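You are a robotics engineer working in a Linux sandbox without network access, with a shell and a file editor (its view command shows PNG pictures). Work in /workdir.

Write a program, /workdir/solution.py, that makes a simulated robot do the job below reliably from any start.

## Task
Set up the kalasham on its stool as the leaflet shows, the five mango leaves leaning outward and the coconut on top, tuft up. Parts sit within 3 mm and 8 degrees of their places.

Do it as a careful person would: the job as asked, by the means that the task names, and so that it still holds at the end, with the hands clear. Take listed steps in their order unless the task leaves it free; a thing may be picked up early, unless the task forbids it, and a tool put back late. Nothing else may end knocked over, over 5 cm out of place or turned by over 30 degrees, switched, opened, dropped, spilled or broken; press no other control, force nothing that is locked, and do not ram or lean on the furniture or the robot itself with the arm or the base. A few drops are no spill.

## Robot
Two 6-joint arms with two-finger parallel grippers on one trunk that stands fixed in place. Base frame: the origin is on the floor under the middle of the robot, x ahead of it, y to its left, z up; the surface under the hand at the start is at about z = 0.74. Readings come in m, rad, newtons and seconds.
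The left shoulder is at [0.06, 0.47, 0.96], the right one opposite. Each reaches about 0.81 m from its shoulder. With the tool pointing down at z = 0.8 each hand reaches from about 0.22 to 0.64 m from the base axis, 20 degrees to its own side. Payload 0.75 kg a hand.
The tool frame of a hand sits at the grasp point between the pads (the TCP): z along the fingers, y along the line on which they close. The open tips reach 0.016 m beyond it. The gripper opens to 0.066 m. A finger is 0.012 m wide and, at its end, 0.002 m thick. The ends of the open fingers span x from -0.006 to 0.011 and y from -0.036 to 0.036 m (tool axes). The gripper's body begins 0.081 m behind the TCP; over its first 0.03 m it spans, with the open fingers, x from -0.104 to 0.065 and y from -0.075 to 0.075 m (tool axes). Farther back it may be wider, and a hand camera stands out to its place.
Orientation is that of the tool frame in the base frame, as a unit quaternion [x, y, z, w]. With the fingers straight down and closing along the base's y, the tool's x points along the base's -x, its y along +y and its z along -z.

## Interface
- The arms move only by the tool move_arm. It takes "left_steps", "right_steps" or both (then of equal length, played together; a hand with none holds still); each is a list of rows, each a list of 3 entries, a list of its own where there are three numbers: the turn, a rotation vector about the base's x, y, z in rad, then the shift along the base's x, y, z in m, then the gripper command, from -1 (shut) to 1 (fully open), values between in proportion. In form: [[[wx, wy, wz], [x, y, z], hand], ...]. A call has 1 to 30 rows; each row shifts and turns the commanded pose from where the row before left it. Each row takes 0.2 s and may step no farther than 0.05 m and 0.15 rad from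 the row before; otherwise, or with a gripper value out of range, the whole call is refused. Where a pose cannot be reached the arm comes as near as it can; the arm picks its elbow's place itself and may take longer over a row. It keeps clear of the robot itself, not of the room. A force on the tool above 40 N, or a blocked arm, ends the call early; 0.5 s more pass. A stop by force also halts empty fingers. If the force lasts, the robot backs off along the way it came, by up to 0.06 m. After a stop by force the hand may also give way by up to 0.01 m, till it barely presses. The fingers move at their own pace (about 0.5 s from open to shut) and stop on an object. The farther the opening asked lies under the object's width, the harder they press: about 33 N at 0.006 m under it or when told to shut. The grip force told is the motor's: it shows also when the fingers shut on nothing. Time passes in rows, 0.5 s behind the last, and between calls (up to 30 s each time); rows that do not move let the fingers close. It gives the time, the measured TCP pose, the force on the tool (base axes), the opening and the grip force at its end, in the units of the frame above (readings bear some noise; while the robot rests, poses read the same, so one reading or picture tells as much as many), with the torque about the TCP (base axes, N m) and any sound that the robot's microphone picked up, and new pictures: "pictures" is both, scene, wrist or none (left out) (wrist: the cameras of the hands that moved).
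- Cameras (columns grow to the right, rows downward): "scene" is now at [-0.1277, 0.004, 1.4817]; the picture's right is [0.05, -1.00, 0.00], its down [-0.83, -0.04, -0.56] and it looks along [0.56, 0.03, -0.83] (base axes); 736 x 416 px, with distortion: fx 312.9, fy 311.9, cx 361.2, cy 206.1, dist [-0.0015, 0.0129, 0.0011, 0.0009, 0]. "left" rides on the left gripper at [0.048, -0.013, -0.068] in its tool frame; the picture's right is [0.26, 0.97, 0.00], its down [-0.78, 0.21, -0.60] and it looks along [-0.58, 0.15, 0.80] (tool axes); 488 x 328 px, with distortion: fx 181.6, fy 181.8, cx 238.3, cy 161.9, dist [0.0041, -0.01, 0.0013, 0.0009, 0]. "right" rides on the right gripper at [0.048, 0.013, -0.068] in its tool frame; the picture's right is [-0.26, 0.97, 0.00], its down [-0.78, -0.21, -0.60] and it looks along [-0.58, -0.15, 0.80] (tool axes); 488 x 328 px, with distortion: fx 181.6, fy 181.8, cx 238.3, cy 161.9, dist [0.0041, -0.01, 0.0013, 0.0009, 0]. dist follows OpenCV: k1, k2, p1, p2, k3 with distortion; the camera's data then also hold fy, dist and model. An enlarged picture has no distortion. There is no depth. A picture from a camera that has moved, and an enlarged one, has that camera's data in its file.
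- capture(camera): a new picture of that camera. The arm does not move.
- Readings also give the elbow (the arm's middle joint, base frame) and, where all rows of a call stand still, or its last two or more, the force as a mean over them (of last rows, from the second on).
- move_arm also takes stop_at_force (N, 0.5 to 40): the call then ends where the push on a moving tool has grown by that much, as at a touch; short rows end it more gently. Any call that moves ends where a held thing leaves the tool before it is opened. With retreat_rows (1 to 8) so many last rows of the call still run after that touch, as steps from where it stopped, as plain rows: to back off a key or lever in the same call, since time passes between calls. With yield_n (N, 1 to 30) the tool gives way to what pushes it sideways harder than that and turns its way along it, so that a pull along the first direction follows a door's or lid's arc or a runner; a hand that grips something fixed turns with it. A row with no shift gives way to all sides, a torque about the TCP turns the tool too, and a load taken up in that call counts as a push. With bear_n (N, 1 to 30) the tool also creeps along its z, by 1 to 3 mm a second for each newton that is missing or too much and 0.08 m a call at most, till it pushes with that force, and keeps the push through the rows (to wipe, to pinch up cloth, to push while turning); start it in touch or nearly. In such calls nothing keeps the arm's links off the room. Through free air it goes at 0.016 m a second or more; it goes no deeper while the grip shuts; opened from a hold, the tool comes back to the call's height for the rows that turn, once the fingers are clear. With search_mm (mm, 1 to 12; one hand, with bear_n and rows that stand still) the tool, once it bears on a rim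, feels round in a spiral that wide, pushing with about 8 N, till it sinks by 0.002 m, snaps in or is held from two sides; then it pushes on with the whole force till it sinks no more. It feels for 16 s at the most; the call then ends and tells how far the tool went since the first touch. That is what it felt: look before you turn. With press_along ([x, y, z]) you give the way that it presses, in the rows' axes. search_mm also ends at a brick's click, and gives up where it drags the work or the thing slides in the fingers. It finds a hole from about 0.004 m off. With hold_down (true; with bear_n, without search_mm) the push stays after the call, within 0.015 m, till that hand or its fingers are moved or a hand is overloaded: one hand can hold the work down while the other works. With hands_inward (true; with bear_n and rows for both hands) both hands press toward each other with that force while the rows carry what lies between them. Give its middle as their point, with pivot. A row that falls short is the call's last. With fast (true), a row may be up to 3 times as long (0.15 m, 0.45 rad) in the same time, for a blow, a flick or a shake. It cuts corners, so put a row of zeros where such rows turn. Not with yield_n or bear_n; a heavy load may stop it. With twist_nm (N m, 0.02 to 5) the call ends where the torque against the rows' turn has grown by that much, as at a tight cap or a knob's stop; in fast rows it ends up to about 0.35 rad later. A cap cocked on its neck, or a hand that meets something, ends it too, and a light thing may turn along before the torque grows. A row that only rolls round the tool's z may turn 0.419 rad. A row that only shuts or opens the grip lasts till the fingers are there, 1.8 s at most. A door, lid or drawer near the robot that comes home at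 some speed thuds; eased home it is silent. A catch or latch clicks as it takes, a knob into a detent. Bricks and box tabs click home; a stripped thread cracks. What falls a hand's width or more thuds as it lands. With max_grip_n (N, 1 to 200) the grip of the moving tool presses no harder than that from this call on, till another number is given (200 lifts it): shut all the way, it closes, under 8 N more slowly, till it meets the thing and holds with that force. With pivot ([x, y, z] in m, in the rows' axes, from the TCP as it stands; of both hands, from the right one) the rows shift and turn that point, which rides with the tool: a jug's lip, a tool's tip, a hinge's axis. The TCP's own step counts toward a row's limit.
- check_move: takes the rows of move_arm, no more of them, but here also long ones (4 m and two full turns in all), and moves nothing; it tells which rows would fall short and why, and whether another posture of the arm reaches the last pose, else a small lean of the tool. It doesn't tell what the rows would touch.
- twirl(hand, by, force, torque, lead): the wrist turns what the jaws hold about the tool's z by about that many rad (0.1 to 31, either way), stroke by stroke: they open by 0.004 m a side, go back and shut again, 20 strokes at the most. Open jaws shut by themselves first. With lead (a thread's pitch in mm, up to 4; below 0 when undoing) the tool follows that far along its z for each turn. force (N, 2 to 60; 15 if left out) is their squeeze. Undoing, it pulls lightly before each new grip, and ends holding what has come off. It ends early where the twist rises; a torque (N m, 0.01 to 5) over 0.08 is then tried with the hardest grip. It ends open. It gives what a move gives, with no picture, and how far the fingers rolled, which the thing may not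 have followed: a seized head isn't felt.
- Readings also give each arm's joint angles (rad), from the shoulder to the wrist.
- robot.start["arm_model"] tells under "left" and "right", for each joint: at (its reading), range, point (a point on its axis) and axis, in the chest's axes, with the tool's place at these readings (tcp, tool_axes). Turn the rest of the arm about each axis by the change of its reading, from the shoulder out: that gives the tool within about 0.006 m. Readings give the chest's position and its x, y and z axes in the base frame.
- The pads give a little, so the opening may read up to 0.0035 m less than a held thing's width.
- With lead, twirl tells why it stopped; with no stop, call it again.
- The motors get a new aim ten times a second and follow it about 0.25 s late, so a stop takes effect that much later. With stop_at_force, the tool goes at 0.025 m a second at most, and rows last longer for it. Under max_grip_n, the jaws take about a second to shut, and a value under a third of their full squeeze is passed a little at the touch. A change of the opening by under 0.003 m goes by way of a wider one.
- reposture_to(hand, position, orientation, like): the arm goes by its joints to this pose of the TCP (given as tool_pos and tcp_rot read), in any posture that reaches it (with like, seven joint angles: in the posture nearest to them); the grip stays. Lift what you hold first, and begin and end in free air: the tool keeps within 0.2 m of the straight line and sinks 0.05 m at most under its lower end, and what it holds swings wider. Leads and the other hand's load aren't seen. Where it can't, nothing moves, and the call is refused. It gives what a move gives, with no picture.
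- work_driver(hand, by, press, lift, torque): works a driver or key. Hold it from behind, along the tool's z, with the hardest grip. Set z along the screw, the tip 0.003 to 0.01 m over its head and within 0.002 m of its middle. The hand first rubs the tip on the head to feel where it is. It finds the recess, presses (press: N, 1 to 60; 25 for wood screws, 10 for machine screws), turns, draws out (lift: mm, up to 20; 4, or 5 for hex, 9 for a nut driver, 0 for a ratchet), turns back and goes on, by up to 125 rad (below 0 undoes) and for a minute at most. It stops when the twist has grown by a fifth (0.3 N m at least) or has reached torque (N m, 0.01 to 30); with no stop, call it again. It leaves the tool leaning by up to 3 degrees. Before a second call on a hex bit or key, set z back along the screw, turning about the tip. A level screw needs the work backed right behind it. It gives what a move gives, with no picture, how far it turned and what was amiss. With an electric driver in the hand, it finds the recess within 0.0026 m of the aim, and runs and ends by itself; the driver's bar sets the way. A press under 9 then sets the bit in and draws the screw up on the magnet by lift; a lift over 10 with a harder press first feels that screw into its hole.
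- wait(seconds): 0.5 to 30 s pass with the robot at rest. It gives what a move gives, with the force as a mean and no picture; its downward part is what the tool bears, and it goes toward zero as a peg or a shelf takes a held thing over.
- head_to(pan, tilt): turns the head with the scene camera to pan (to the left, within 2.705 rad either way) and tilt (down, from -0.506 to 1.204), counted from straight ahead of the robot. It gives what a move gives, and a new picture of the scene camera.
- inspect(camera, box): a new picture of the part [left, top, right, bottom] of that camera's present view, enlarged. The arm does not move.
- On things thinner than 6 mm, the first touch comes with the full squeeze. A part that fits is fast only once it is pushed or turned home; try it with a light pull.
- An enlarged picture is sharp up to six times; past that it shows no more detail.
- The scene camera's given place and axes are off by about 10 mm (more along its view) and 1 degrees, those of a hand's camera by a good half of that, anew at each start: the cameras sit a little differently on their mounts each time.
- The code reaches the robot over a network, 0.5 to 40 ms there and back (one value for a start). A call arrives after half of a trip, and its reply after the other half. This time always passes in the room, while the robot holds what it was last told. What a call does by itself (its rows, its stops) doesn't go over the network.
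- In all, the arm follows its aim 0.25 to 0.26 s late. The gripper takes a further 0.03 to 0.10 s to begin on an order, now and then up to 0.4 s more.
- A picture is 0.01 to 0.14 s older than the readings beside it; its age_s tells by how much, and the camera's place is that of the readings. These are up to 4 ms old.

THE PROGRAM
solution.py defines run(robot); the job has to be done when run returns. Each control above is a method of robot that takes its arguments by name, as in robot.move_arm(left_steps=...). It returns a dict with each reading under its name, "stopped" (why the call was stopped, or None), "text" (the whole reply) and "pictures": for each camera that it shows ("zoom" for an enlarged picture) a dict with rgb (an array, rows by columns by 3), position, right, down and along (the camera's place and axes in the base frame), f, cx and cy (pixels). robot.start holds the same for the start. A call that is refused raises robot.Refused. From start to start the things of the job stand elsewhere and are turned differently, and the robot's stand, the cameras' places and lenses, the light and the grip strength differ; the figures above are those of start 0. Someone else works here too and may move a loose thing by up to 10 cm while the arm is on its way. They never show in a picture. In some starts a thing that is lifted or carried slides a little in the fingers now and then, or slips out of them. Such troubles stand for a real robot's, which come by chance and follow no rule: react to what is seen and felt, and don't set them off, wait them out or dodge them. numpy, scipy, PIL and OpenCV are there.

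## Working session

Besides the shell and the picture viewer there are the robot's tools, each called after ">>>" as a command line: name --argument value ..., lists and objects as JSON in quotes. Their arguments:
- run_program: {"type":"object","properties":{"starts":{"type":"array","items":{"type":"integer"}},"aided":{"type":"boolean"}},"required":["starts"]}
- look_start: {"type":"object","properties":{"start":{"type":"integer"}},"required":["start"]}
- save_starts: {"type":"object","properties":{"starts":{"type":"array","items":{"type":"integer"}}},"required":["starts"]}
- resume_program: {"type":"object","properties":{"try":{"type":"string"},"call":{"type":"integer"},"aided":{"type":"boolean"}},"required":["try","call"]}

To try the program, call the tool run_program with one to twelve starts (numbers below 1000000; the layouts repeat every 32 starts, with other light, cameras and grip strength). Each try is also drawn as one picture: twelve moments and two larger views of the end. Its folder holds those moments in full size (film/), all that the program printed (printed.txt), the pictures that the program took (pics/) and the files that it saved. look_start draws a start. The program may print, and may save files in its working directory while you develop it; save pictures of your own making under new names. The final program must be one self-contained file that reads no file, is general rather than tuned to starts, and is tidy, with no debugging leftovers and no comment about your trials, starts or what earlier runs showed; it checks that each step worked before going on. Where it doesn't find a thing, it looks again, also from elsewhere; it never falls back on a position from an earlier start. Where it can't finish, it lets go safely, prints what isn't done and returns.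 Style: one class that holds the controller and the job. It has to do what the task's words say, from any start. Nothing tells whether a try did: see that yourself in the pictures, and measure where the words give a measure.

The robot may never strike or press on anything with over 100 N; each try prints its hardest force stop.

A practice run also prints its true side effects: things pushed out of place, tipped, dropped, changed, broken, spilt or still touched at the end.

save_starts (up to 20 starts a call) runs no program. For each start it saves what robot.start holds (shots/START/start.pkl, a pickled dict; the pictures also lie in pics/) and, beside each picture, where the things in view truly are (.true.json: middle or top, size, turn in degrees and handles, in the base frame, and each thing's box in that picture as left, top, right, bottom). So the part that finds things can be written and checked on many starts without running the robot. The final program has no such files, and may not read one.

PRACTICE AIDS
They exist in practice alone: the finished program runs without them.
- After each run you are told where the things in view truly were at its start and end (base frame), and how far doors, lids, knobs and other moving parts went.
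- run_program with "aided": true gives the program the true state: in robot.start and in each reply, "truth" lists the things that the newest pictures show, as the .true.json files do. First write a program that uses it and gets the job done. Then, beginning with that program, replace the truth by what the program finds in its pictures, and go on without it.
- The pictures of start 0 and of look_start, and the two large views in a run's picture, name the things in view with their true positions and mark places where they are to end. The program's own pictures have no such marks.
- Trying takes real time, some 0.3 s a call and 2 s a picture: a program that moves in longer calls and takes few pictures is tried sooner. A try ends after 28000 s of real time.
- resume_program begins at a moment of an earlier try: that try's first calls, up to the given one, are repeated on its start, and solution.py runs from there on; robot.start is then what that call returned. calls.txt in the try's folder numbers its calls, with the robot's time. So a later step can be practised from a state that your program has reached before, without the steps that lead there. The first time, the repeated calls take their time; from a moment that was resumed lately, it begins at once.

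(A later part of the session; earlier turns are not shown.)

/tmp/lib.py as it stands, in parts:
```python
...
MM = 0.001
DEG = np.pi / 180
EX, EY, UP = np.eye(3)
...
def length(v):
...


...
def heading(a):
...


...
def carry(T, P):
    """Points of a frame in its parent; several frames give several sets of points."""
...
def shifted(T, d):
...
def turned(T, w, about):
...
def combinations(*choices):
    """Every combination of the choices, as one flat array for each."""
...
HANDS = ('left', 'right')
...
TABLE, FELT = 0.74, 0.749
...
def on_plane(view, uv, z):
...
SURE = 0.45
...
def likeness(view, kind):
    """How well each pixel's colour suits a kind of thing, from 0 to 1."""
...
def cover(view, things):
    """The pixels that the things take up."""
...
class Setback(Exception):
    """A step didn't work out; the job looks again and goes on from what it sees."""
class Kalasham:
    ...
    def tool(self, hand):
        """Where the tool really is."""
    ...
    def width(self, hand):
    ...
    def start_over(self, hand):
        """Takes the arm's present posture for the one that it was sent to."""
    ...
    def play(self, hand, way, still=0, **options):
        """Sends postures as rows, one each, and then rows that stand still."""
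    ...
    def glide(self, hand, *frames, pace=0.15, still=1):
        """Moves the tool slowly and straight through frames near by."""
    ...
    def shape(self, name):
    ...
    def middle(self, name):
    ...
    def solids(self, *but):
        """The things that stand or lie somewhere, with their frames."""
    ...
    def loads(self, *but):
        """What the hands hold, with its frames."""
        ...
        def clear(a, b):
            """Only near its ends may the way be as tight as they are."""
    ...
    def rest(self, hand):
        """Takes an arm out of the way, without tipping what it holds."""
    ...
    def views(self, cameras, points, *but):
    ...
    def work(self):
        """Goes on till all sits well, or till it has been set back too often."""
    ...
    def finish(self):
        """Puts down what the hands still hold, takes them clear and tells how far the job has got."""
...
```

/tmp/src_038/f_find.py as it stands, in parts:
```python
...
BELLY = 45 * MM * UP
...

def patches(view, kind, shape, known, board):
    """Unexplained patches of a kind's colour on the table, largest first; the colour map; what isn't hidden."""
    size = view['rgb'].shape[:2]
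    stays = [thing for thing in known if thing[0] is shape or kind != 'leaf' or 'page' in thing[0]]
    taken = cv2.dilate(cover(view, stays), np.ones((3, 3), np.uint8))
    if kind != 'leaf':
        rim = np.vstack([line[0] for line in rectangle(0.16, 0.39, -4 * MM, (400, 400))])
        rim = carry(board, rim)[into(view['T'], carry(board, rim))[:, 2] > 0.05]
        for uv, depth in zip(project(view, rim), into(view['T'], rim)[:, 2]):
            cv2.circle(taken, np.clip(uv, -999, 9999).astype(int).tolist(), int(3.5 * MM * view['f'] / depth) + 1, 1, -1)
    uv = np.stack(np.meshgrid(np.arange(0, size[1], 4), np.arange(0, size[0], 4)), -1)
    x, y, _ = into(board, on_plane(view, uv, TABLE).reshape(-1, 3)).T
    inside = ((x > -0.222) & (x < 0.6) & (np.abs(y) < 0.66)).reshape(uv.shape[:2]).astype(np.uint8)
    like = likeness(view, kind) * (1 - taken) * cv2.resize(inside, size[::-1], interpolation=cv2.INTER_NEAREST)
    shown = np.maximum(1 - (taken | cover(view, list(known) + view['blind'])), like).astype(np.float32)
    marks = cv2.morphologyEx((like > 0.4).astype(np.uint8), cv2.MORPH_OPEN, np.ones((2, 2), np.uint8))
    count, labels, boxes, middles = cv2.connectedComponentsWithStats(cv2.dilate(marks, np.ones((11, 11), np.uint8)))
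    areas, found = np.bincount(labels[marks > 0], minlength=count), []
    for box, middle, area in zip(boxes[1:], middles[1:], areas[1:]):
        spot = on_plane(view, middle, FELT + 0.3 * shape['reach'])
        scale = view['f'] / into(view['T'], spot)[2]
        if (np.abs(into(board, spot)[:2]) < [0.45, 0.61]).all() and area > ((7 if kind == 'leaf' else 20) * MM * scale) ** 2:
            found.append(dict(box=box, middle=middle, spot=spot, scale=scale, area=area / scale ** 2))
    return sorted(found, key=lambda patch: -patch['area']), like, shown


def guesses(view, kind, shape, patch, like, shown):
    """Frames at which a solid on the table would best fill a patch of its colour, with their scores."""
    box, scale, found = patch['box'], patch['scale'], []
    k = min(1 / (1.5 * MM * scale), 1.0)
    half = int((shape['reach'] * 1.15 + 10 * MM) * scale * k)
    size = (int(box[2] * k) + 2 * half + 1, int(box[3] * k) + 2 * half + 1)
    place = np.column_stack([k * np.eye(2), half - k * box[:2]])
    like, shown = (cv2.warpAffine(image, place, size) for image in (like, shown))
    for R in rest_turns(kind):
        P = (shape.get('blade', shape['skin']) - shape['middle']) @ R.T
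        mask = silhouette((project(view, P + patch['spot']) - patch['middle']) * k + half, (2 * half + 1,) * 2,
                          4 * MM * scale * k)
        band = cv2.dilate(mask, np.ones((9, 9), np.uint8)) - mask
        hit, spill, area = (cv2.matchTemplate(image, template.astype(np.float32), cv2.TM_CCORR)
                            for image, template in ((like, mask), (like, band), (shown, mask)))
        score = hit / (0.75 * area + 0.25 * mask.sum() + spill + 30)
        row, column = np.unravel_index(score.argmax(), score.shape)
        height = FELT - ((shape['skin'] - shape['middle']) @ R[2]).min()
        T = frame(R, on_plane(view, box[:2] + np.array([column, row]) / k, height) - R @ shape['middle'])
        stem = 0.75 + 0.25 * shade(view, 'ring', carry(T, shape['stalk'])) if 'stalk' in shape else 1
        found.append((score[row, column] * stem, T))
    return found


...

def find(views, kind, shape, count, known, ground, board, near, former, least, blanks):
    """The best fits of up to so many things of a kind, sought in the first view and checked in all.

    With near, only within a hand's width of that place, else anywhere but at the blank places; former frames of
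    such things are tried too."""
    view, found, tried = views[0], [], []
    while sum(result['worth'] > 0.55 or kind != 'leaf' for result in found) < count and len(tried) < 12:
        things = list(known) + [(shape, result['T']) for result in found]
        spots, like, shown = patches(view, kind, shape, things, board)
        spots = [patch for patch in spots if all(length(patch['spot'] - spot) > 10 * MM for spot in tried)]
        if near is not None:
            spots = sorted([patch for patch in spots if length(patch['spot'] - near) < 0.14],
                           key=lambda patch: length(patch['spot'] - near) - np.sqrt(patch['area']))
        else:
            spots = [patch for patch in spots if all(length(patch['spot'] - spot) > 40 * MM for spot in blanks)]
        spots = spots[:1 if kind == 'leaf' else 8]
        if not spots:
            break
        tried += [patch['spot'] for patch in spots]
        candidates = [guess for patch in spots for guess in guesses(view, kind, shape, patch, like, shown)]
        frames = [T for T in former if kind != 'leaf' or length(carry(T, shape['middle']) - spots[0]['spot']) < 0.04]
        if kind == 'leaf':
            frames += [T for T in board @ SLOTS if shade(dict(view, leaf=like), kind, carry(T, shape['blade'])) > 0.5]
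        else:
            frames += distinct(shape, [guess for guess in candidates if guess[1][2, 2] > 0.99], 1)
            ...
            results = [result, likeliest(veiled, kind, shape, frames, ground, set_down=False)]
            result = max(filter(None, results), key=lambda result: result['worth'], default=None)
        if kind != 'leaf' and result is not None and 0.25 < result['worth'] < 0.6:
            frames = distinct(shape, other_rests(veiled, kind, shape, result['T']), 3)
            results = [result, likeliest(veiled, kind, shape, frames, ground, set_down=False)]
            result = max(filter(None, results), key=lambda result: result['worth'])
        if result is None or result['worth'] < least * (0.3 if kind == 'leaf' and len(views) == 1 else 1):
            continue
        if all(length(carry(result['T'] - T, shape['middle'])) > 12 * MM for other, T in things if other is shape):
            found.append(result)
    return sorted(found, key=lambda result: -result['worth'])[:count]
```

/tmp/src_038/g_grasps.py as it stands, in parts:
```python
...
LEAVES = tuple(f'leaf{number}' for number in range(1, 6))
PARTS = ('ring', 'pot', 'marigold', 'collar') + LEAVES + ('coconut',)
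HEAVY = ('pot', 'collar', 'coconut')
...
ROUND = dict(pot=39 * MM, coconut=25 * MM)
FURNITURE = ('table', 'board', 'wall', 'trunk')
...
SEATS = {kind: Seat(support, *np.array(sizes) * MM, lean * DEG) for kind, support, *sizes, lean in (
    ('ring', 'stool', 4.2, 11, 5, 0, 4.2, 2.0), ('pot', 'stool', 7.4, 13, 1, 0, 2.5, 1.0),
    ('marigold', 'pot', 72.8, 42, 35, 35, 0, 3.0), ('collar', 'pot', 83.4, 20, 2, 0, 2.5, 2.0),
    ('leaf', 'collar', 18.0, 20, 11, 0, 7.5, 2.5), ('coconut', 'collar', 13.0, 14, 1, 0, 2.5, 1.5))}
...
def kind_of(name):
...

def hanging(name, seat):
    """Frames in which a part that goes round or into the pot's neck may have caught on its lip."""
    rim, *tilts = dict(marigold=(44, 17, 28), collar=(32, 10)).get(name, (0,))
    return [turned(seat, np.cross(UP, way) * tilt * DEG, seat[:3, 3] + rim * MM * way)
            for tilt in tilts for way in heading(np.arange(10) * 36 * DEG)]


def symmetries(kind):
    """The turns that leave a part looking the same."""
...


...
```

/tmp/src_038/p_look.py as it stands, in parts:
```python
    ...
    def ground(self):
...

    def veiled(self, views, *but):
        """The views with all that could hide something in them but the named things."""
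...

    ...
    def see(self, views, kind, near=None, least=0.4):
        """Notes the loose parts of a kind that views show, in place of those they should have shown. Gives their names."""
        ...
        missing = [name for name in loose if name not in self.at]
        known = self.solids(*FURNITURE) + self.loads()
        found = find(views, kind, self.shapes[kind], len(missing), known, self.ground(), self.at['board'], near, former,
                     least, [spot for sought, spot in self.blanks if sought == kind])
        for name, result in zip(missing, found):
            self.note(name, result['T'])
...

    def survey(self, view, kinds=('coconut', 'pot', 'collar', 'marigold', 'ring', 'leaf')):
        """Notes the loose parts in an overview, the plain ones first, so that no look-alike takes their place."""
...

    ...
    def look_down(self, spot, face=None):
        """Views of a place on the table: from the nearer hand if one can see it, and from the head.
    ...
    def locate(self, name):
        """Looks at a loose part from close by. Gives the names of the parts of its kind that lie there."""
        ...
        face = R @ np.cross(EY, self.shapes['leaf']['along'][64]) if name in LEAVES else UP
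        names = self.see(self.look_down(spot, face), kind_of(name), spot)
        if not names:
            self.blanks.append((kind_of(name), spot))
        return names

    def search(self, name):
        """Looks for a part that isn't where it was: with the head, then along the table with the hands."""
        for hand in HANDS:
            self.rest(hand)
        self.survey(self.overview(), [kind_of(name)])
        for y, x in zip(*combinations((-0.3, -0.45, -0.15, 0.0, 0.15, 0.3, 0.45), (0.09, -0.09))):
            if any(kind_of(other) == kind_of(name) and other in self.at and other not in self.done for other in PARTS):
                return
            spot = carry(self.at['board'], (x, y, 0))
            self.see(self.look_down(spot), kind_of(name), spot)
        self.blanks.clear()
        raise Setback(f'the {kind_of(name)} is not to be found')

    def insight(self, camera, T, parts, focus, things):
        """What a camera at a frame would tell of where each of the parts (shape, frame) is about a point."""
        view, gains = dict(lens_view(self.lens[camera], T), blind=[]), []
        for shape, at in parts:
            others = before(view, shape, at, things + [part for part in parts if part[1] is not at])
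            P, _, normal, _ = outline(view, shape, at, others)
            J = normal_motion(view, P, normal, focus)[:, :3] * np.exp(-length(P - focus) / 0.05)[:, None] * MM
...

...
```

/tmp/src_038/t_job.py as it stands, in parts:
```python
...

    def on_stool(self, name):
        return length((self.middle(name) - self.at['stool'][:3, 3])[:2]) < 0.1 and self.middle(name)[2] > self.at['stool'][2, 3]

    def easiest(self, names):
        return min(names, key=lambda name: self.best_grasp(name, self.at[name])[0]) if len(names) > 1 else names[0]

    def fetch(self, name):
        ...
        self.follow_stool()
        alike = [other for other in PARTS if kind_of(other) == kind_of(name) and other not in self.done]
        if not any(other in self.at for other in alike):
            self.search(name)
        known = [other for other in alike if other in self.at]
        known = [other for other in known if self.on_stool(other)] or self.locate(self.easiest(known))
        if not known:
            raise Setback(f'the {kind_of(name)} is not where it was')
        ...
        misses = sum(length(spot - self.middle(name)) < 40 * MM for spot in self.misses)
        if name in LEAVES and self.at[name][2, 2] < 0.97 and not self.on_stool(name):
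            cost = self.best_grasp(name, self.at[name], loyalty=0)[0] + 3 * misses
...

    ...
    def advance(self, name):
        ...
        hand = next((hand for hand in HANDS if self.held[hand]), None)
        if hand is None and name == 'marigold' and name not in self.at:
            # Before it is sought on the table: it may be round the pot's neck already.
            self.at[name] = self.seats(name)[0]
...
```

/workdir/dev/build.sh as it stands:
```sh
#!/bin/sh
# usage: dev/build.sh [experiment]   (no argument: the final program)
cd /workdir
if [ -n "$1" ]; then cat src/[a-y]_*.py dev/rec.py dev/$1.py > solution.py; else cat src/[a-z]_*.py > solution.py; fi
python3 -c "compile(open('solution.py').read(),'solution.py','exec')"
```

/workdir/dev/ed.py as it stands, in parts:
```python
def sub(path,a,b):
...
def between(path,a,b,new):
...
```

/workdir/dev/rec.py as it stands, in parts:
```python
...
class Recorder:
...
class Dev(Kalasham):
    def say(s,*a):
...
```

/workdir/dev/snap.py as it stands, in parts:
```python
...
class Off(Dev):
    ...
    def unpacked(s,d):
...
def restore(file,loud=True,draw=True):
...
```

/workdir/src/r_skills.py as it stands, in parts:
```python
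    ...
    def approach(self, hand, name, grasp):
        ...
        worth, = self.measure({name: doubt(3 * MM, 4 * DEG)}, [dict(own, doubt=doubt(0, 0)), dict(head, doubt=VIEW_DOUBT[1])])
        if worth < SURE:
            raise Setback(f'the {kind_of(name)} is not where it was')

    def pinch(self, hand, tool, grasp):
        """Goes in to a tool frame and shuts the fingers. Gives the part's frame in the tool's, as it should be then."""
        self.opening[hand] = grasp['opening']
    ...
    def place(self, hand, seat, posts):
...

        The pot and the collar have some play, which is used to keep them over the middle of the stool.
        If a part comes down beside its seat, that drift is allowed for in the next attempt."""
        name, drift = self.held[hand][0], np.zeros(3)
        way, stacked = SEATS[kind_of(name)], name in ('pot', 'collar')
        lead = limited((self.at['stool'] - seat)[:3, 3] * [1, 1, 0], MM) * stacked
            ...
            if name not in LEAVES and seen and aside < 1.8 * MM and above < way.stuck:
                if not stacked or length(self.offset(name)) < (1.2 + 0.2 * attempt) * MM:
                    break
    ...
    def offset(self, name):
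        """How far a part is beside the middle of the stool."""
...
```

```bash
cd /workdir && cat dev/t11.py; cat src/q_plan.py; sed -n 1,45p src/n_route.py
```

```text
class Drop(Dev):
    left=dict(pot=2,marigold=1,collar=2,coconut=1,ring=0); mine=np.random.default_rng(); armed=False
    def bring(k,hand,seat):
        k.armed=True
        try: return super().bring(hand,seat)
        finally: k.armed=False
    def move(k,hand,corners,pace=1.0,still=0):
        name=k.held[hand] and kind_of(k.held[hand][0])
        if k.armed and name and k.left.get(name):
            way=k.paced(hand,corners,pace)
            if len(way)>5:
                k.left[name]-=1; n=int(k.mine.uniform(.15,.75)*len(way))+1; k.play(hand,way[:n]); w=k.middle(k.held[hand][0]); k.held[hand]=None; k.opening[hand]=k.width(hand)+.012; k.play(hand,way[n:n+1],still=4)
                k.say('DROPPED',name,w.round(3)); k.start_over(hand); raise Setback('dropped')
        return super().move(hand,corners,pace,still)
    def advance(k,name):
        if name in LEAVES:
            if 'coconut' in k.done: raise StopIteration
            name='coconut'
        return super().advance(name)
def run(robot):
    k=Drop(Recorder(robot)); t0=time.process_time(); k.patience=14; k.mine=np.random.default_rng(int(abs(robot.start['left_tool_pos'][0])*1e5)+int(robot.start['pictures']['scene']['f']*100))
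    with suppress(StopIteration): k.work()
    k.finish(); k.say('cpu',time.process_time()-t0); print(len(k.done),'done')
    # ------------------------------------------------------------ planning

    def seats(self, name):
        """The frames that a part may have in its place; a support that isn't in its own counts as being there."""
        kind, support = kind_of(name), SEATS[kind_of(name)].support
        base = self.at[support] if support in ['stool'] + self.done else self.seats(support)[0]
        base = base @ frame(p=SEATS[kind].height * UP)
        if kind == 'leaf':
            taken = [self.at[other][:3, 3] for other in self.done if other in LEAVES and other != name]
            return np.array([T for T in base @ SOCKETS if all(length(T[:3, 3] - p) > 25 * MM for p in taken)])
        # One socket is to face the robot, as nearly as can be with a leaf pointing to a side of the stool.
        ahead = spin(2, np.pi + wrap(bearing(self.at['stool'][:3, 0]), 18 * DEG))
        return frame(ahead @ symmetries(kind)[:, :3, :3], base[:3, 3])

    def next_seats(self, name):
        """The seats to choose from now: the far sockets come first, as other leaves would bar the way to them."""
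        seats = self.seats(name)
        far = (seats[:, 0, 3] > self.at['stool'][0, 3] + 20 * MM) & (name in LEAVES)
        return seats[far] if far.any() else seats

    def seat_for(self, name):
        """The seat that is nearest to a part as it is now."""
        seats, T = self.seats(name), self.where(name)
        if name == 'collar':
            seats = seats[0] @ frame(spin(2, np.arange(20) * 18 * DEG))
        seat = seats[length((seats - T).reshape(-1, 16)).argmin()]
        return seat if kind_of(name) in ('leaf', 'collar') else levelled(T, seat)

    def round_neck(self, name):
        """Whether a part is the marigold and lies or hangs round the pot's neck."""
        return name == 'marigold' and name in self.at and max(np.divide(self.misfit(name)[:2], (15, 28))) < MM

    def ease(self, hand, ways, things, opening, graze=0):
        """What it costs the tool to pass each row of frames: infinite where joints or room don't allow it.

        With graze, so much of the room may be missing, at a high cost."""
        q = postures(self.arm[hand], np.stack(ways, 1))
        spare = np.minimum(slack(q).min(1), 0.9 - np.ptp(q, axis=1).max(1))
        free, opening = np.where(spare > 0.04, 1.0, -1.0), np.broadcast_to(opening, len(q))
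        for key in range(len(ways)):
            live = np.flatnonzero(free > -graze)
            free[live] = np.minimum(free[live], self.clearance(hand, q[live, key], things, opening[live]))
        tight = np.exp(-np.abs(free) / (2.5 * MM)) + (free < 0) * (6 - free / (0.3 * MM))
        return np.where(free > -graze, np.exp(-np.abs(spare) / 0.15) + tight, np.inf)

    def placing(self, hand, name, holds, widths, goals=None):
        """The cost of setting a part down, for each way to hold it and each goal (its seats if none are given)."""
        seat = SEATS[kind_of(name)]
        hover, drop = (seat.hover, seat.drop) if goals is None else (10 * MM, 0)
        goals = self.next_seats(name) if goals is None else goals
        tools = raised(goals @ holds[:, None], drop).reshape(-1, 4, 4)
        ways = [tools, raised(tools, hover - drop), raised(tools, hover - drop + 30 * MM), back(tools, 20 * MM),
                back(tools, 45 * MM)]
        opening = np.repeat(np.minimum(widths + 10 * MM, WIDEST), len(goals))
        return self.ease(hand, ways, self.solids(name), opening).reshape(len(holds), len(goals))

    def carrying(self, hand, name, start, tools):
        """The cost of carrying a part from postures to tool frames."""
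        end = postures(self.arm[hand], tools)
        return 0.3 * travel(start, end) + (3 * self.sway(hand, start, end, (start + end) / 2) if name in HEAVY else 0)

    def relaying(self, hand, name):
        """For each grasp of a leaf in a hand, the cost of having it seated by way of the other hand."""
        grasps = self.grasps['leaf']
        if hand not in self.relays:
            direct = grasps['cost'] + self.placing(OTHER[hand], name, grasps['at'], grasps['width']).min(1)
            good = np.flatnonzero(direct < np.inf)
            good = good[np.argsort(direct[good])][::len(good) // 40 + 1]
            self.crowds.update({i: crowding(grasps, grasps['at'][i], grasps['width'][i]) for i in good if i not in self.crowds})
            self.relays[hand] = np.min([np.full(len(direct), DETOUR + 2)] + [direct[i] + self.crowds[i] for i in good], 0)
        return DETOUR + self.relays[hand]

    def best_grasp(self, name, T, hands=HANDS, loyalty=0.3):
        """The cost, hand and grasp to take a part at a frame; best is one that can seat it without a change of grip."""
        kind, shape = kind_of(name), self.shape(name)
        grasps = askew(shape, self.grasps[kind], T) if kind == 'leaf' else all_round(kind, self.grasps[kind], T)
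        things = self.solids(name) + [(shape, T)]
        tools, best = T @ grasps['at'], (np.inf, None, None)
        for failed in self.tried:
            grasps['cost'] = grasps['cost'] + 1.5 * np.exp(-length(tools[:, :3, 3] - failed[:3, 3]) / (15 * MM)
                                                           - angle(tools[:, :3, 2], failed[:3, 2]) / (30 * DEG))
        for hand in hands:
            ways = [back(tools, far) for far in (0, 10 * MM, 25 * MM, STANDOFF)]
            cost = self.ease(hand, ways, things, grasps['opening'], 2.5 * MM)
            if self.round_neck(name):
                level = raised(self.seat_for(name), 4 * MM) @ grasps['at']
                cost += self.ease(hand, [level, back(level, 25 * MM)], self.solids(name), grasps['opening'], 2.5 * MM)
            lifted = postures(self.arm[hand], raised(tools, rise(kind, T)))
            live = np.flatnonzero((cost < np.inf) & (slack(lifted) > 0.04))
            if not len(live):
                continue
            usable = subset(grasps, live)
            _, first, like = np.unique(usable['number'], return_index=True, return_inverse=True)
            onward = self.placing(hand, name, usable['holds'][first], usable['width'][first])[like]
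            onward += self.carrying(hand, name, lifted[live, None], self.next_seats(name) @ usable['holds'][:, None])
            onward = np.minimum(onward.min(1), self.relaying(hand, name)[usable['base']] if kind == 'leaf' else DETOUR)
            way = travel(postures(self.arm[hand], back(tools[live], STANDOFF)), self.wanted[hand])
            cost = cost[live] + usable['cost'] + onward + loyalty * way
            if cost.min() < best[0]:
                best = (cost.min(), hand, subset(usable, cost.argmin()))
        return best

    def foreseen(self, name, T):
        """The cost of taking a part at a frame once the stack has been built up to it."""
        present = self.at
        coming = [part for part in PARTS[:4] if part not in self.done and stage(part) < stage(name)]
        self.at = dict(present, **{part: self.seats(part)[0] for part in coming})
        try:
            return self.best_grasp(name, T, loyalty=0)[0]
        finally:
            self.at = present

    def soon_barred(self, name):
        """Whether a leaf lies where it is much easier to take now than it will be beside the stack."""
        if 'collar' in self.done or name not in self.at or length(self.middle(name) - self.at['stool'][:3, 3]) > 0.2:
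            return False
        later = self.foreseen(name, self.at[name])
        return later > 11 and self.best_grasp(name, self.at[name], loyalty=0)[0] < later - 3

    def meeting(self, giver):
        """A posture in which a hand can pass on the part that it holds, and the other hand's grasp; or None."""
        (name, G), taker = self.held[giver], OTHER[giver]
        grasps, giving = all_round(kind_of(name), self.grasps[kind_of(name)], np.eye(4)), inverse(G)
        cost = self.placing(taker, name, grasps['at'], grasps['width']).min(1)
        if name in LEAVES:
            cost = np.minimum(cost, self.relaying(taker, name))
        cost += grasps['cost'] + crowding(grasps, giving, self.width(giver))
        grasps, cost = subset(grasps, np.argsort(cost)[:24]), np.sort(cost)[:24]
        spots = self.random.uniform((0.33, -0.3, 0.86), (0.55, 0.3, 1.0), (5000, 3))
        spots = spots[length((spots - self.at['stool'][:3, 3])[:, :2]) > 0.17]
        R = Rotation.from_quat(self.random.standard_normal((len(spots), 4))).as_matrix()
        frames = frame(R, spots - R @ self.shape(name)['middle'])
        frames = frames[slack(postures(self.arm[giver], frames @ giving)) > 0.15]
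        mine, theirs = postures(self.arm[giver], frames @ giving), postures(self.arm[taker], frames[:, None] @ grasps['at'])
        total = (cost + np.exp(-slack(theirs) / 0.15) + (np.exp(-slack(mine) / 0.15) + 2 * frames[:, 2, 3]
                                                         + 0.3 * travel(mine, self.wanted[giver]))[:, None])
        for i, j in zip(*np.unravel_index(np.argsort(total, None)[:60], total.shape)):
            grasp, tool = subset(grasps, j), frames[i:i + 1] @ giving
            taking = frames[i:i + 1] @ grasp['at']
            if (total[i, j] + self.ease(taker, [taking, back(taking, STANDOFF)], self.solids() + self.limbs(giver, mine[i])[2:], WIDEST)
                    + self.ease(giver, [tool, back(tool, STANDOFF)], self.solids(), WIDEST))[0] < np.inf:
                return mine[i], grasp
        return None

    def spare_place(self, hand):
        """A frame on the felt at which a hand can set its load down and it can be taken up better; or None."""
        name, G = self.held[hand]
        shape, board = self.shape(name), self.at['board']
        R = spin(2, np.arange(12) * 30 * DEG) @ spin(1, RESTS[kind_of(name)][0][0] * DEG)
        if name == 'coconut':
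            goals = frame(R, self.at['stand'][:3, 3] - 6 * MM * UP)
            cost, = self.placing(hand, name, inverse(G)[None], np.array([self.width(hand)]), goals)
            if cost.min() < np.inf:
                return goals[cost.argmin()]
        if name in ('ring', 'marigold'):
            R = np.vstack([R, R @ spin(0, np.pi)])
        poses = [self.where(name)[:3, :3]] + [spin(0, roll * DEG) @ R[0] for roll in (35, -35, 70, -70) if name in LEAVES]
        askew = np.repeat([0, 2], [len(R), 12 * len(poses)])
        R = np.vstack([R] + [R[:12] @ R[0].T @ pose for pose in poses])
        x, y = combinations(np.linspace(-0.12, 0.12, 7), np.linspace(-0.34, 0.34, 18))
        spots = carry(board, np.column_stack([x, y, 0 * x]))
        disc = np.vstack([circle(shape['reach'] * share, 5 * MM, 16)[0] for share in (0.2, 0.5, 0.8)])
        spots = spots[room(spots[:, None] + disc, self.solids(*FURNITURE), 0.05).min(1) > 12 * MM]
        heights = -((shape['skin'] - shape['middle']) @ R[:, 2].T).min(0)
        goals = frame(R, spots[:, None] + heights[:, None] * UP - R @ shape['middle']).reshape(-1, 4, 4)
        cost = self.placing(hand, name, inverse(G)[None], np.array([self.width(hand)]), goals).reshape(len(spots), -1) + askew
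        usable = np.flatnonzero(cost.min(1) < np.inf)
        near = length(spots[usable] - self.at['stool'][:3, 3]) + self.random.uniform(0, 0.12, len(usable))
        options = [(cost[i].min(), goals[i * len(R) + cost[i].argmin()]) for i in usable[np.argsort(near)[:10]]]
        return min(options, key=lambda option: option[0] + self.foreseen(name, option[1]), default=(0, None))[1]

    # ------------------------------------------------------------ keeping clear

    def shape(self, name):
        return self.shapes[kind_of(name)]

    def holder(self, name):
        return next((hand for hand in HANDS if self.held[hand] and self.held[hand][0] == name), None)

    def where(self, name):
        """A thing's frame, also while it is held."""
        hand = self.holder(name)
        return self.at[name] if hand is None else self.tool(hand) @ self.held[hand][1]

    def note(self, name, T):
        if kind_of(name) in ('ring', 'marigold') and T[2, 2] < 0:
            T = T @ frame(spin(0, np.pi))
        hand = self.holder(name)
        if hand is None:
            self.at[name] = T
        else:
            self.held[hand] = (name, inverse(self.tool(hand)) @ T)

    def middle(self, name):
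        return carry(self.where(name), self.shape(name)['middle'])

    def solids(self, *but):
        """The things that stand or lie somewhere, with their frames."""
        return [(self.shape(name), T) for name, T in self.at.items() if name not in but]

    def limbs(self, hand, q=None, opening=None):
        """An arm's parts with their frames, the fingers first."""
        T, elbow = linkage(self.arm[hand], self.posture(hand) if q is None else q)
        wrist = carry(T, -WRIST_TO_TCP * UP)
        return [(make_fingers(self.width(hand) if opening is None else opening), T), (make_housing(), T),
                (make_limb(elbow, wrist), np.eye(4)), (make_limb(self.arm[hand]['shoulder'], elbow), np.eye(4))]

    def loads(self, *but):
        """What the hands hold, with its frames."""
        return [(self.shape(held[0]), self.where(held[0])) for held in self.held.values() if held and held[0] not in but]

    def obstacles(self, hand):
        return self.solids() + self.limbs(OTHER[hand]) + self.loads(*(self.held[hand] or ())[:1])

    def clearance(self, hand, q, things, opening=None, carried=None):
        """For each posture, the room that the arm has beyond what it should have."""
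```

```bash
cd /workdir && for f in runs/*/log.txt; do n=$(grep -c "^!! .*left the tool" $f); if [ "$n" != 0 ]; then echo "== $f $n / loads $(grep -c ' approach ' $f)"; grep -B1 "^!! .*left the tool" $f | cut -c1-110 | grep -v "^--"; fi; done | head -80; ls -d runs/*/log.txt | wc -l
```

```text
== runs/015_start41/log.txt 1 / loads 2
 108  234s place left pot
!! call 109 stopped in row 13 (left hand): the held thing left the tool; the commanded pose is now the measure
== runs/016_start37/log.txt 1 / loads 5
 113  240s SETBACK Setback: the pot and the ring cannot be made out together.
!! call 115 stopped in row 14 (left hand): the held thing left the tool; the commanded pose is now the measure
== runs/019_start68/log.txt 1 / loads 1
  61  152s put down left
!! call 62 stopped in row 21 (left hand): the held thing left the tool; the commanded pose is now the measured
== runs/022_start96/log.txt 1 / loads 14
 588 1185s   grip left miss [ 0.5 -0.1  2. ] -> [ 0.7 -0.4  2. ] w 28.8 F 25.4 lean 60
!! call 590 stopped in row 1 (left hand): the held thing left the tool; the commanded pose is now the measured
== runs/024_start106/log.txt 1 / loads 0
  61  149s touch tip [786.9 275.7 809.4] w 66.0 0.0 [-16.5, 5.3, 5.0] ([0.803, 0.277, 0.773], 108, 85.0)
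!! call 62 stopped in row 5 (left hand): the held thing left the tool; the commanded pose is now the measured 
== runs/024_start99/log.txt 1 / loads 0
  63  159s touch tip [731.7 201.8 808.7] w 65.9 0.1 [-12.5, 5.5, 4.2] ([0.741, 0.202, 0.773], 108, 74.0)
!! call 64 stopped in row 4 (left hand): the held thing left the tool; the commanded pose is now the measured 
== runs/026_start99/log.txt 1 / loads 1
 200  513s put down left
!! call 202 stopped in row 9 (left hand): the held thing left the tool; the commanded pose is now the measured
== runs/027_start121/log.txt 1 / loads 2
  74  185s   grip left miss [-0.9 -0.4 -0.6] -> [-0.8 -0.6 -0.5] w 28.6 F 32.0 lean 29
!! call 75 stopped in row 18 (left hand): the held thing left the tool; the commanded pose is now the measured
== runs/028_start139/log.txt 2 / loads 11
  64  170s   grip right miss [ 0.1 -0.3 -0.4] -> [ 0.4  0.1 -0.5] w 5.1 F 28.7 lean 24
!! call 65 stopped in row 10 (right hand): the held thing left the tool; the commanded pose is now the measure
 226  472s   grip right miss [ 0.5 -0.3 -1. ] -> [ 0.3  0.2 -1. ] w 8.4 F 28.7 lean 29
!! call 227 stopped in row 8 (right hand): the held thing left the tool; the commanded pose is now the measure
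== runs/028_start148/log.txt 1 / loads 13
 382  780s   fit collar 0.79 0.93/23 0.66/86 0.88/332 0.84/299 moved 0.8mm 0.6° err[-1  1  1] tilt 0/0
!! call 383 stopped in row 1 (right hand): the held thing left the tool; the commanded pose is now the measure
== runs/030_start138/log.txt 2 / loads 17
 472  990s pass right
!! call 473 stopped in row 19 (right hand): the held thing left the tool; the commanded pose is now the measur
 702 1497s   grip left miss [ 1.5 -0.3 -0.1] -> [ 1.  -0.8 -0.1] w 7.0 F 29.7 lean 21
!! call 703 stopped in row 8 (left hand): the held thing left the tool; the commanded pose is now the measured
== runs/033_start266/log.txt 1 / loads 27
 961 1870s   no route left 14
!! call 963 stopped in row 22 (left hand): the held thing left the tool; the commanded pose is now the measure
== runs/035_start324/log.txt 1 / loads 11
 107  203s   load pot 0.73 0.81/101 0.83/44 tries 1 shift [-0.4 -1.6  1.5] turn [ 9. -4. -2.] w 1.9 err[-1  0 
!! call 108 stopped in row 11 (left hand): the held thing left the tool; the commanded pose is now the measure
== runs/036_start356/log.txt 1 / loads 14
 534  835s   grip left miss [-0.5  0.6  0. ] -> [ 0.   0.7 -0.1] w 28.6 F 22.1 lean 75
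!! call 535 stopped in row 10 (left hand): the held thing left the tool; the commanded pose is now the measure
== runs/039_start384/log.txt 1 / loads 1
  70  136s   load ring 0.67 0.83/86 0.71/98 tries 1 shift [-0.9 -0.5 -0.1] turn [-0. -0.  1.] w 5.7 err[-1  1 
!! call 71 stopped in row 21 (right hand): the held thing left the tool; the commanded pose is now the measure
== runs/039_start393/log.txt 1 / loads 12
 426  737s   grip right miss [-0.1 -0.5  0.7] -> [-0.7  1.4 -1.4] w 7.3 F 8.9 lean 16
!! call 427 stopped in row 8 (right hand): the held thing left the tool; the commanded pose is now the measure
121
```

```bash
cd /workdir && cat dev/snap.py; cat dev/v3.py; ls runs/039_start384/snap | sed -n 1,30p | tr '\n' ' '
```

```text
"restores the program's state at a snapshot of a run"
import tools
from tools import *
exec(compile(open('/workdir/dev/rec.py').read(),'rec.py','exec'),tools.__dict__)
from tools import Dev, drawn, TRUE
from functools import cache
SHAPES=make_shapes(); GRASPS={k:make_grasps(k,SHAPES[k]) for k in SEATS}
log_of=cache(load_log)
class Again:
    "gives the logged replies again"
    def __init__(s,folder,n,truth): s.L=log_of(folder); s.n=n; s.truth=truth; s.start=s.L[0][2]
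    def __getattr__(s,name):
        def call(**kw):
            s.n+=1; assert s.L[s.n][0]==name,(s.n,name); r=with_rgb(s.L[s.n][2]); s.truth=r.get('truth') or s.truth; return r
        return call
class Off(Dev):
    def say(s,*a): s.lines.append(' '.join(map(str,a))); s.loud and print(s.lines[-1])
    def snap(s,*a): pass
    def picture(s,tag,names,views):
        items=[(s.shape(n),s.where(n)) for n in names if n in s.at or s.holder(n)]
        if items and s.draw: s.shots.append(np.hstack([drawn(v,items) for v in views]))
    def unpacked(s,d):
        v=dict(d,blind=[(s.shapes[x] if isinstance(x,str) else getattr(tools,x[0])(*x[1:]),T) for x,T in d['blind']])
        if 'rgb' not in v: v['rgb']=cv2.imread(s.robot.L[d['call']][2]['pictures']['zoom']['file'])[...,::-1].copy()
        return v
def restore(file,loud=True,draw=True):
    folder=os.path.dirname(os.path.dirname(file)); state,args,*truth=pickle.load(open(file,'rb')); k=Off.__new__(Off); k.tried=[]; k.latest=None; k.clearings=0; k.blanks=[]; k.misses=[]; k.idle_force=dict(left=0,right=0); k.astray={}; k.relays={}; k.crowds={}; k.placings=dict.fromkeys(PARTS,0); k.__dict__.update(state)
    k.shapes,k.grasps,k.loud,k.draw,k.lines,k.shots=SHAPES,GRASPS,loud,draw,[],[]; k.robot=Again(folder,int(os.path.basename(file)[:4]),truth[0] if truth else [])
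    return k,args
def snaps(run,pat='*'): return sorted(glob.glob(f'/workdir/runs/{run}/snap/{pat}.pkl'))
def sheet(ims,cols=2,path='/tmp/v.png',scale=1):
    h=max(i.shape[0] for i in ims); w=max(i.shape[1] for i in ims); ims=[np.pad(i,((0,h-i.shape[0]),(0,w-i.shape[1]),(0,0))) for i in ims]; ims+=[0*ims[0]]*(-len(ims)%cols)
    cv2.imwrite(path,cv2.resize(np.vstack([np.hstack(ims[i:i+cols]) for i in range(0,len(ims),cols)]),None,fx=scale,fy=scale,interpolation=cv2.INTER_AREA))
from snap import *
import tools
_l=tools.likeliest
def lk(views,kind,shape,frames,surfaces,set_down=True):
    for T in frames:
        r=_l(views,kind,shape,[T],surfaces,set_down); d=lambda T:'tilt %3.0f dir %4.0f'%(angle(T[:3,2],UP)/DEG,bearing(T[:3,2])/DEG)
        print('   ',d(T),'->',d(r['T']),'%.2f'%r['worth'],' '.join('%.2f/%d'%x for x in r['per_view']))
    return _l(views,kind,shape,frames,surfaces,set_down)
tools.likeliest=lk
for f in sys.argv[1:]:
    k,(views,kind,near)=restore(f,loud=True,draw=False); print(f,kind,len(views))
    k.see([k.unpacked(v) for v in views],kind,near)
0052_advance.pkl 0052_see.pkl 0053_measure.pkl 0056_see.pkl 0060_measure.pkl 0068_load.pkl 0070_advance.pkl 0071_review.pkl 0073_advance.pkl 0073_measure.pkl 0074_measure.pkl 0083_see.pkl 0086_see.pkl 0090_see.pkl 0094_review.pkl 0094_see.pkl 0096_advance.pkl 0096_measure.pkl 0097_measure.pkl 0106_see.pkl 0109_see.pkl 0113_see.pkl 0117_review.pkl 0117_see.pkl 0119_advance.pkl 0119_measure.pkl 0120_measure.pkl 0129_see.pkl 0132_see.pkl 0136_see.pkl 
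```

```bash
cd /workdir && export OMP_NUM_THREADS=1 OPENBLAS_NUM_THREADS=1; cat > /tmp/a1.py <<'E'
import sys; sys.path.insert(0,'/workdir/dev')
from snap import *
ims=[]
for f in ['0083_see','0263_see','0275_see','0279_see']:
    k,(views,kind,near)=restore(f'/workdir/runs/039_start384/snap/{f}.pkl',loud=True,draw=False)
    for v in views[:1]:
        v=k.unpacked(v); st=(k.shape('stool'),k.at['stool']); m=cover(v,[st])
        if m.sum()<500: print(f,'no stool'); continue
        like=likeness(v,'ring'); val=v['hsv'][2]; med=np.median(val[m>0]); print(f,med,np.percentile(val[m>0],[10,25,50,75,90]))
        ys,xs=np.nonzero(m); sl=np.s_[max(ys.min()-30,0):ys.max()+30,max(xs.min()-30,0):xs.max()+30]
        br=np.clip((val/med-1.2)/0.3,0,1)
        g=lambda x:np.repeat((x*255).astype(np.uint8)[...,None],3,2)
        row=np.hstack([v['rgb'][...,::-1][sl],g(like)[sl],g(like*br)[sl],g(likeness(v,'collar'))[sl],g(likeness(v,'pot')*br)[sl]]); ims.append(cv2.resize(row,None,fx=1300/row.shape[1],fy=1300/row.shape[1]))
cv2.imwrite('/tmp/v.png',np.vstack(ims))
E
python3 /tmp/a1.py
```

```text
0083_see 59.964787 [ 30.444  47.972  59.965  71.035 106.092]
0263_see 63.871826 [ 29.     43.207  63.872  79.84  100.504]
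0275_see 65.750404 [ 24.422  44.147  65.75   78.9   113.71 ]
0279_see 69.38636 [ 34.205  43.485  69.386 112.386 153.432]
```

View /tmp/v.png

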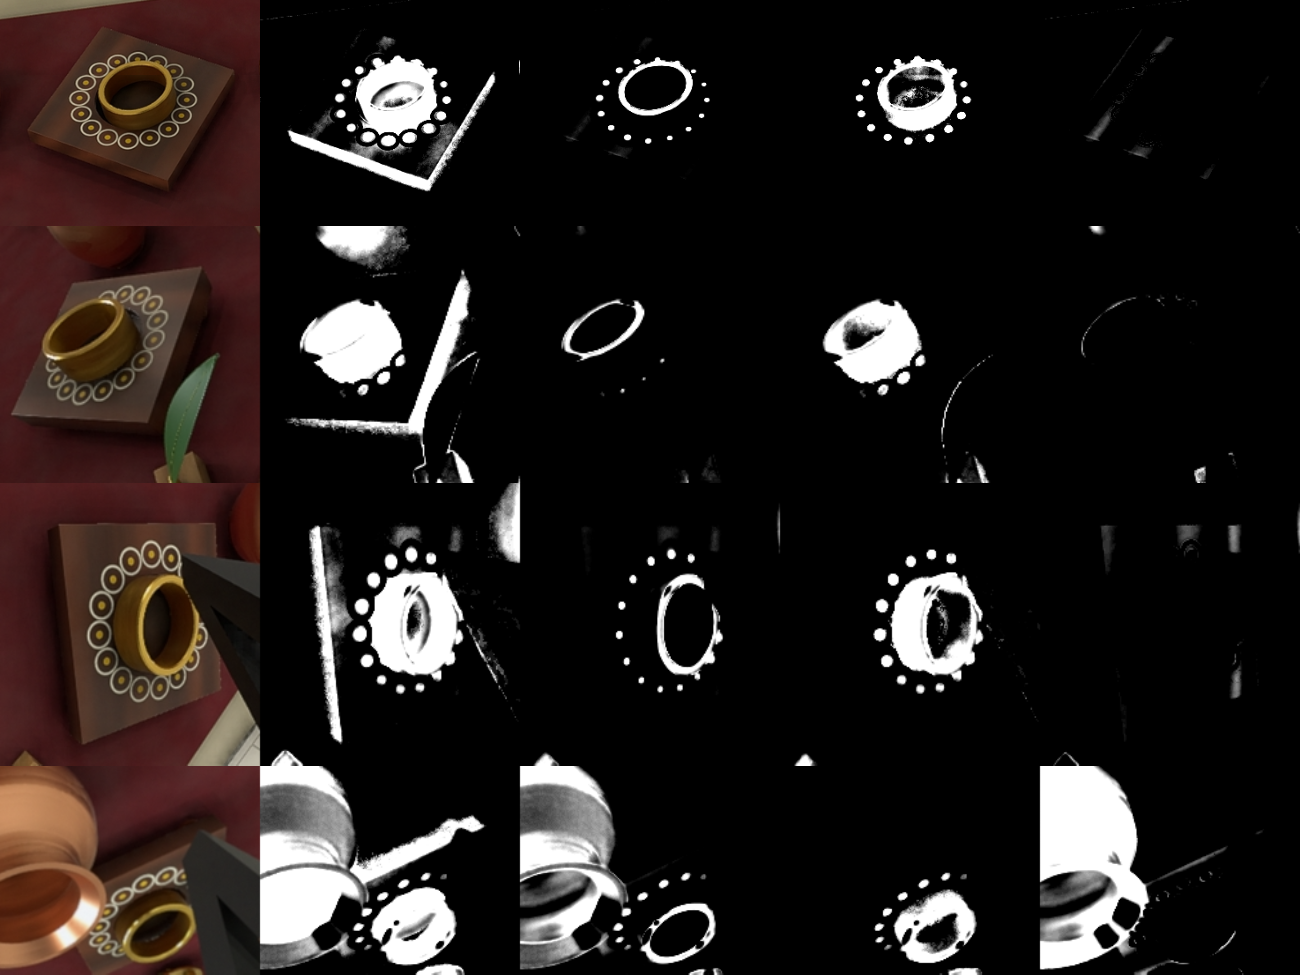

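```bash
cd /workdir && export OMP_NUM_THREADS=1 OPENBLAS_NUM_THREADS=1; python3 - <<'E'
import sys; sys.path.insert(0,'/workdir/dev')
from ed import *
f='src/f_find.py'
sub(f,"spot = on_plane(view, middle, FELT + 0.3 * shape['reach'])","spot = on_plane(view, middle, level + 0.3 * shape['reach'])")
sub(f,"def patches(view, kind, shape, known, board):\n    \"\"\"Unexplained patches of a kind's colour on the table,","def patches(view, kind, shape, known, board, level):\n    \"\"\"Unexplained patches of a kind's colour at a level,")
sub(f,"found.append(dict(box=box, middle=middle, spot=spot, scale=scale, area=area / scale ** 2))","found.append(dict(box=box, middle=middle, spot=spot, level=level, scale=scale, area=area / scale ** 2))")
sub(f,"height = FELT - ((shape['skin'] - shape['middle']) @ R[2]).min()","height = patch['level'] - ((shape['skin'] - shape['middle']) @ R[2]).min()")
sub(f,'''def find(views, kind, shape, count, known, ground, board, near, former, least, blanks):
    """The best fits of up to so many things of a kind, sought in the first view and checked in all.

    With near, only within a hand's width of that place, else anywhere but at the blank places; former frames of
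    such things are tried too."""''','''def find(views, kind, shape, count, known, ground, board, level, near, former, least, blanks):
    """The best fits of up to so many things of a kind that lie at a level, sought in the first view and checked in all.

    With near, only within a hand's width of that place; never at the blank places. Former frames are tried too."""''')
sub(f,"patches(view, kind, shape, things, board)\n        spots = [patch for patch in spots if all(length(patch['spot'] - spot) > 10 * MM for spot in tried)]",
"patches(view, kind, shape, things, board, level)\n        spots = [patch for patch in spots if all(length(patch['spot'] - spot) > 10 * MM for spot in tried)\n                 and all(length(patch['spot'] - spot) > 40 * MM for spot in blanks)]")
sub(f,'''        else:
            spots = [patch for patch in spots if all(length(patch['spot'] - spot) > 40 * MM for spot in blanks)]
''','')
sub(f,'''        if all(length(carry(result['T'] - T, shape['middle'])) > 12 * MM for other, T in things if other is shape):
            found.append(result)''','''        taken = [(carry(T, shape['middle']), 12 * MM) for other, T in things if other is shape]
        taken += [(spot, 20 * MM) for spot in blanks]
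        if all(length(carry(result['T'], shape['middle']) - spot) > apart for spot, apart in taken):
            found.append(result)''')
f='src/p_look.py'
sub(f,'''        known = self.solids(*FURNITURE) + self.loads()
        found = find(views, kind, self.shapes[kind], len(missing), known, self.ground(), self.at['board'], near, former,
                     least, [spot for sought, spot in self.blanks if sought == kind])
''','''        known, ground, level = self.solids(*FURNITURE), self.ground(), FELT
        if near is not None and kind != 'leaf' and self.over_stool(near):
            known, level = self.solids(*FURNITURE, 'stool'), self.at['stool'][2, 3]
            ground += [(self.shape(name), self.at[name]) for name in self.done]
        blanks = [spot for sought, spot in self.blanks if sought == kind]
        found = find(views, kind, self.shapes[kind], len(missing), known + self.loads(), ground, self.at['board'], level,
                     near, former, least, blanks)
''')
sub(f,'''    def veiled(self, views, *but):''','''    def over_stool(self, spot):
        return length((spot - self.at['stool'][:3, 3])[:2]) < 0.1 and spot[2] > self.at['stool'][2, 3]

    def veiled(self, views, *but):''')
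sub(f,'''        names = self.see(self.look_down(spot, face), kind_of(name), spot)
''','''        self.blanks = [blank for blank in self.blanks if length(blank[1] - spot) > 60 * MM]
        names = self.see(self.look_down(spot, face), kind_of(name), spot)
''')
between(f,"    def search(self, name):","    def insight(",'''    def search(self, name):
        """Looks for a part that isn't where it was: with the head, then with the hands on the stool and along the table."""
        kind = kind_of(name)
        for hand in HANDS:
            self.rest(hand)
        overview = self.overview()
        self.survey(overview, [kind])
        y, x = combinations((-0.3, -0.45, -0.15, 0.0, 0.15, 0.3, 0.45), (0.09, -0.09))
        for spot in [self.at['stool'][:3, 3] + 30 * MM * UP, *carry(self.at['board'], np.column_stack([x, y, 0 * x]))]:
            if self.loose(kind):
                return
            self.see(self.look_down(spot), kind, spot)
        if not self.loose(kind):
            # Something else may have been moved, so that it is taken to hide this part.
            self.blanks.clear()
            self.survey(overview, sorted(SEATS, key=lambda other: other == kind))
            raise Setback(f'the {kind} is not to be found')

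''')
sub(f,'''    def survey(self, view, kinds=''','''    def loose(self, kind):
        """The parts of a kind that are known to lie about."""
        return [name for name in PARTS if kind_of(name) == kind and name in self.at and name not in self.done]

    def survey(self, view, kinds=''')
f='src/t_job.py'
between(f,"    def on_stool(self, name):","    def easiest(","")
sub(f,'''        alike = [other for other in PARTS if kind_of(other) == kind_of(name) and other not in self.done]
        if not any(other in self.at for other in alike):
            self.search(name)
        known = [other for other in alike if other in self.at]
        known = [other for other in known if self.on_stool(other)] or self.locate(self.easiest(known))
''','''        if not self.loose(kind_of(name)):
            self.search(name)
        known = self.loose(kind_of(name))
        known = [other for other in known if self.over_stool(self.middle(other))] or self.locate(self.easiest(known))
''')
sub(f,"and not self.on_stool(name):","and not self.over_stool(self.middle(name)):")
sub(f,'''        if hand is None and name == 'marigold' and name not in self.at:
            # Before it is sought on the table: it may be round the pot's neck already.''','''        if hand is None and name not in LEAVES and name not in self.at:
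            # Before it is sought elsewhere: it may have fallen into its place, or nearly.''')
f='src/r_skills.py'
sub(f,'''        if worth < SURE:
            raise Setback(f'the {kind_of(name)} is not where it was')
''','''        if worth < SURE:
            if name in self.at and name not in self.done and self.over_stool(middle):
                del self.at[name]
            raise Setback(f'the {kind_of(name)} is not where it was')
''')
sub(f,"way, stacked = SEATS[kind_of(name)], name in ('pot', 'collar')","way, stacked = SEATS[kind_of(name)], name in HEAVY")
sub(f,"The pot and the collar have some play, which is used to keep them over the middle of the stool.","The stack has some play, which is used to keep it over the middle of the stool.")
sub(f,"length(self.offset(name)) < (1.2 + 0.2 * attempt) * MM:","length(self.offset(name)) < (1.2 + 0.2 * attempt) * (1.5 if name == 'coconut' else 1) * MM:")
f='src/g_grasps.py'
between(f,"def hanging(name, seat):","def symmetries(",'''def hanging(name, seat):
    """Frames in which a part may have caught on the rim of its seat, or rolled in it."""
    rim, *tilts = dict(ring=(35, 9), pot=(0, 16, 34), marigold=(44, 17, 28), collar=(32, 10), coconut=(0, 16)).get(name, (0,))
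    return [turned(seat, np.cross(UP, way) * tilt * DEG, seat[:3, 3] + rim * MM * way + BELLY * (name in ROUND))
            for tilt in tilts for way in heading(np.arange(10) * 36 * DEG)]


''')
E
grep -n "on_stool" src/*.py dev/rec.py; grep -n "patches(" src/*.py; cat dev/ed.py; dev/build.sh t1; head -20 dev/tools.py
cat > /tmp/a2.py <<'E'
import sys; sys.path.insert(0,'/workdir/dev')
from snap import *
for f in ['0255_see','0259_see','0263_see','0267_see','0271_see','0275_see','0279_see','0283_see']:
    k,(views,kind,near)=restore(f'/workdir/runs/039_start384/snap/{f}.pkl',loud=True,draw=False); k.blanks=[]
    k.see([k.unpacked(v) for v in views],kind,k.at['stool'][:3,3]+.03*UP)
E
python3 /tmp/a2.py
```

```text
src/f_find.py:114:def patches(view, kind, shape, known, board, level):
src/f_find.py:289:        spots, like, shown = patches(view, kind, shape, things, board, level)
def sub(path,a,b):
    path='/workdir/src/'+path if '/' not in path else path
    s=open(path).read(); assert a in s,(path,a[:60]); open(path,'w').write(s.replace(a,b,1))
def between(path,a,b,new):
    path='/workdir/src/'+path if '/' not in path else path
    s=open(path).read(); i=s.index(a); j=s.index(b,i) if b else len(s); open(path,'w').write(s[:i]+new+s[j:])
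import pickle, time, glob, sys, os
_src=''.join(open(f).read() for f in sorted(glob.glob('/workdir/src/[a-y]_*.py'))); open('/tmp/lib.py','w').write(_src); exec(compile(_src,'/tmp/lib.py','exec'))
np.set_printoptions(precision=3, suppress=True, linewidth=170)
from mont import mont
def overlay(view,items,s=2,crop=None,pad=15):
    im=cv2.resize(np.ascontiguousarray(view['rgb'][...,::-1]),None,fx=s,fy=s,interpolation=cv2.INTER_CUBIC); al=[]
    for k,(shape,T) in enumerate(items):
        P,uv,n,kind=outline(view,shape,T,[it for j,it in enumerate(items) if j!=k]); al.append(uv)
        for p,nn,kk in zip(uv,n,kind):
            q=(p+0.5)*s-0.5
            cv2.circle(im,tuple(int(x*16) for x in q),16,[(255,255,0),(255,0,255),(255,255,255)][min(kk,2)],-1,cv2.LINE_AA,4)
            if kk==1 and crop=='n': cv2.line(im,tuple(int(x) for x in q),tuple(int(x) for x in q+nn*6),(255,0,255))
    if crop and sum(len(a) for a in al):
        a=np.vstack(al); c=(a.min(0)+a.max(0))/2; h=(a.max(0)-a.min(0)).max()/2+pad
        im=cv2.getRectSubPix(im,(int(2*h*s),int(2*h*s)),tuple(map(float,c*s)))
    return im
def geo_views():
    V,X,tr=pickle.load(open('/workdir/dev/geo.pkl','rb'))
    return {k:dict(rgb=v['rgb'],T=frame(v['R'],v['C']),f=v['f'],c=v['c'],blind=[],doubt=doubt(0.5*MM,0.15*DEG)) for k,v in V.items()},tr
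def shapefit(make,params,sig,T,views,rounds=5,spread=None):
  see ring right ['ring 0.69 err[ 1  6 -4] tilt 3/9']
  see ring right []
  see ring right ['ring 0.67 err[0 1 0] tilt 8/9']
  see ring right ['ring 0.69 err[-1  1  1] tilt 9/9']
  see ring right ['ring 0.64 err[0 0 0] tilt 9/9']
  see ring right ['ring 0.72 err[ 1  1 -1] tilt 9/9']
  see ring left ['ring 0.60 err[-1  1  1] tilt 9/9']
  see ring left []
```

```bash
cd /workdir && python3 - <<'E'
import sys; sys.path.insert(0,'/workdir/dev')
from ed import *
sub('src/p_look.py',"self.survey(overview, sorted(SEATS, key=lambda other: other == kind))","self.survey(overview)")
E
cat > dev/t13.py <<'E'
class Drop(Dev):
    left=dict(ring=1,pot=2,collar=2,coconut=1); mine=np.random.default_rng(); most=750
    def bring(k,hand,seat):
        ok=super().bring(hand,seat); name=k.held[hand][0]
        if ok and k.left.get(name):
            k.left[name]-=1; d=heading(k.mine.uniform(0,6.3))*k.mine.uniform(.008,.04 if name in('ring','pot') else .025)
            k.glide(hand,shifted(k.tool(hand),d),pace=.4); k.held[hand]=None; k.opening[hand]=k.width(hand)+.016; k.play(hand,[],still=5)
            k.say('DROPPED',name,(d*1000).round()); k.start_over(hand); raise Setback('dropped')
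        return ok
    def advance(k,name):
        if name in LEAVES:
            if 'coconut' in k.done: raise StopIteration
            name='coconut'
        return super().advance(name)
def run(robot):
    k=Drop(Recorder(robot)); t0=time.process_time(); k.patience=14; k.mine=np.random.default_rng(int(abs(robot.start['left_tool_pos'][0])*1e5)+int(robot.start['pictures']['scene']['f']*100))
    with suppress(StopIteration): k.work()
    k.finish(); k.say('cpu',time.process_time()-t0); print(len(k.done),'done')
E
dev/build.sh t13
```

```text
(no output)
```

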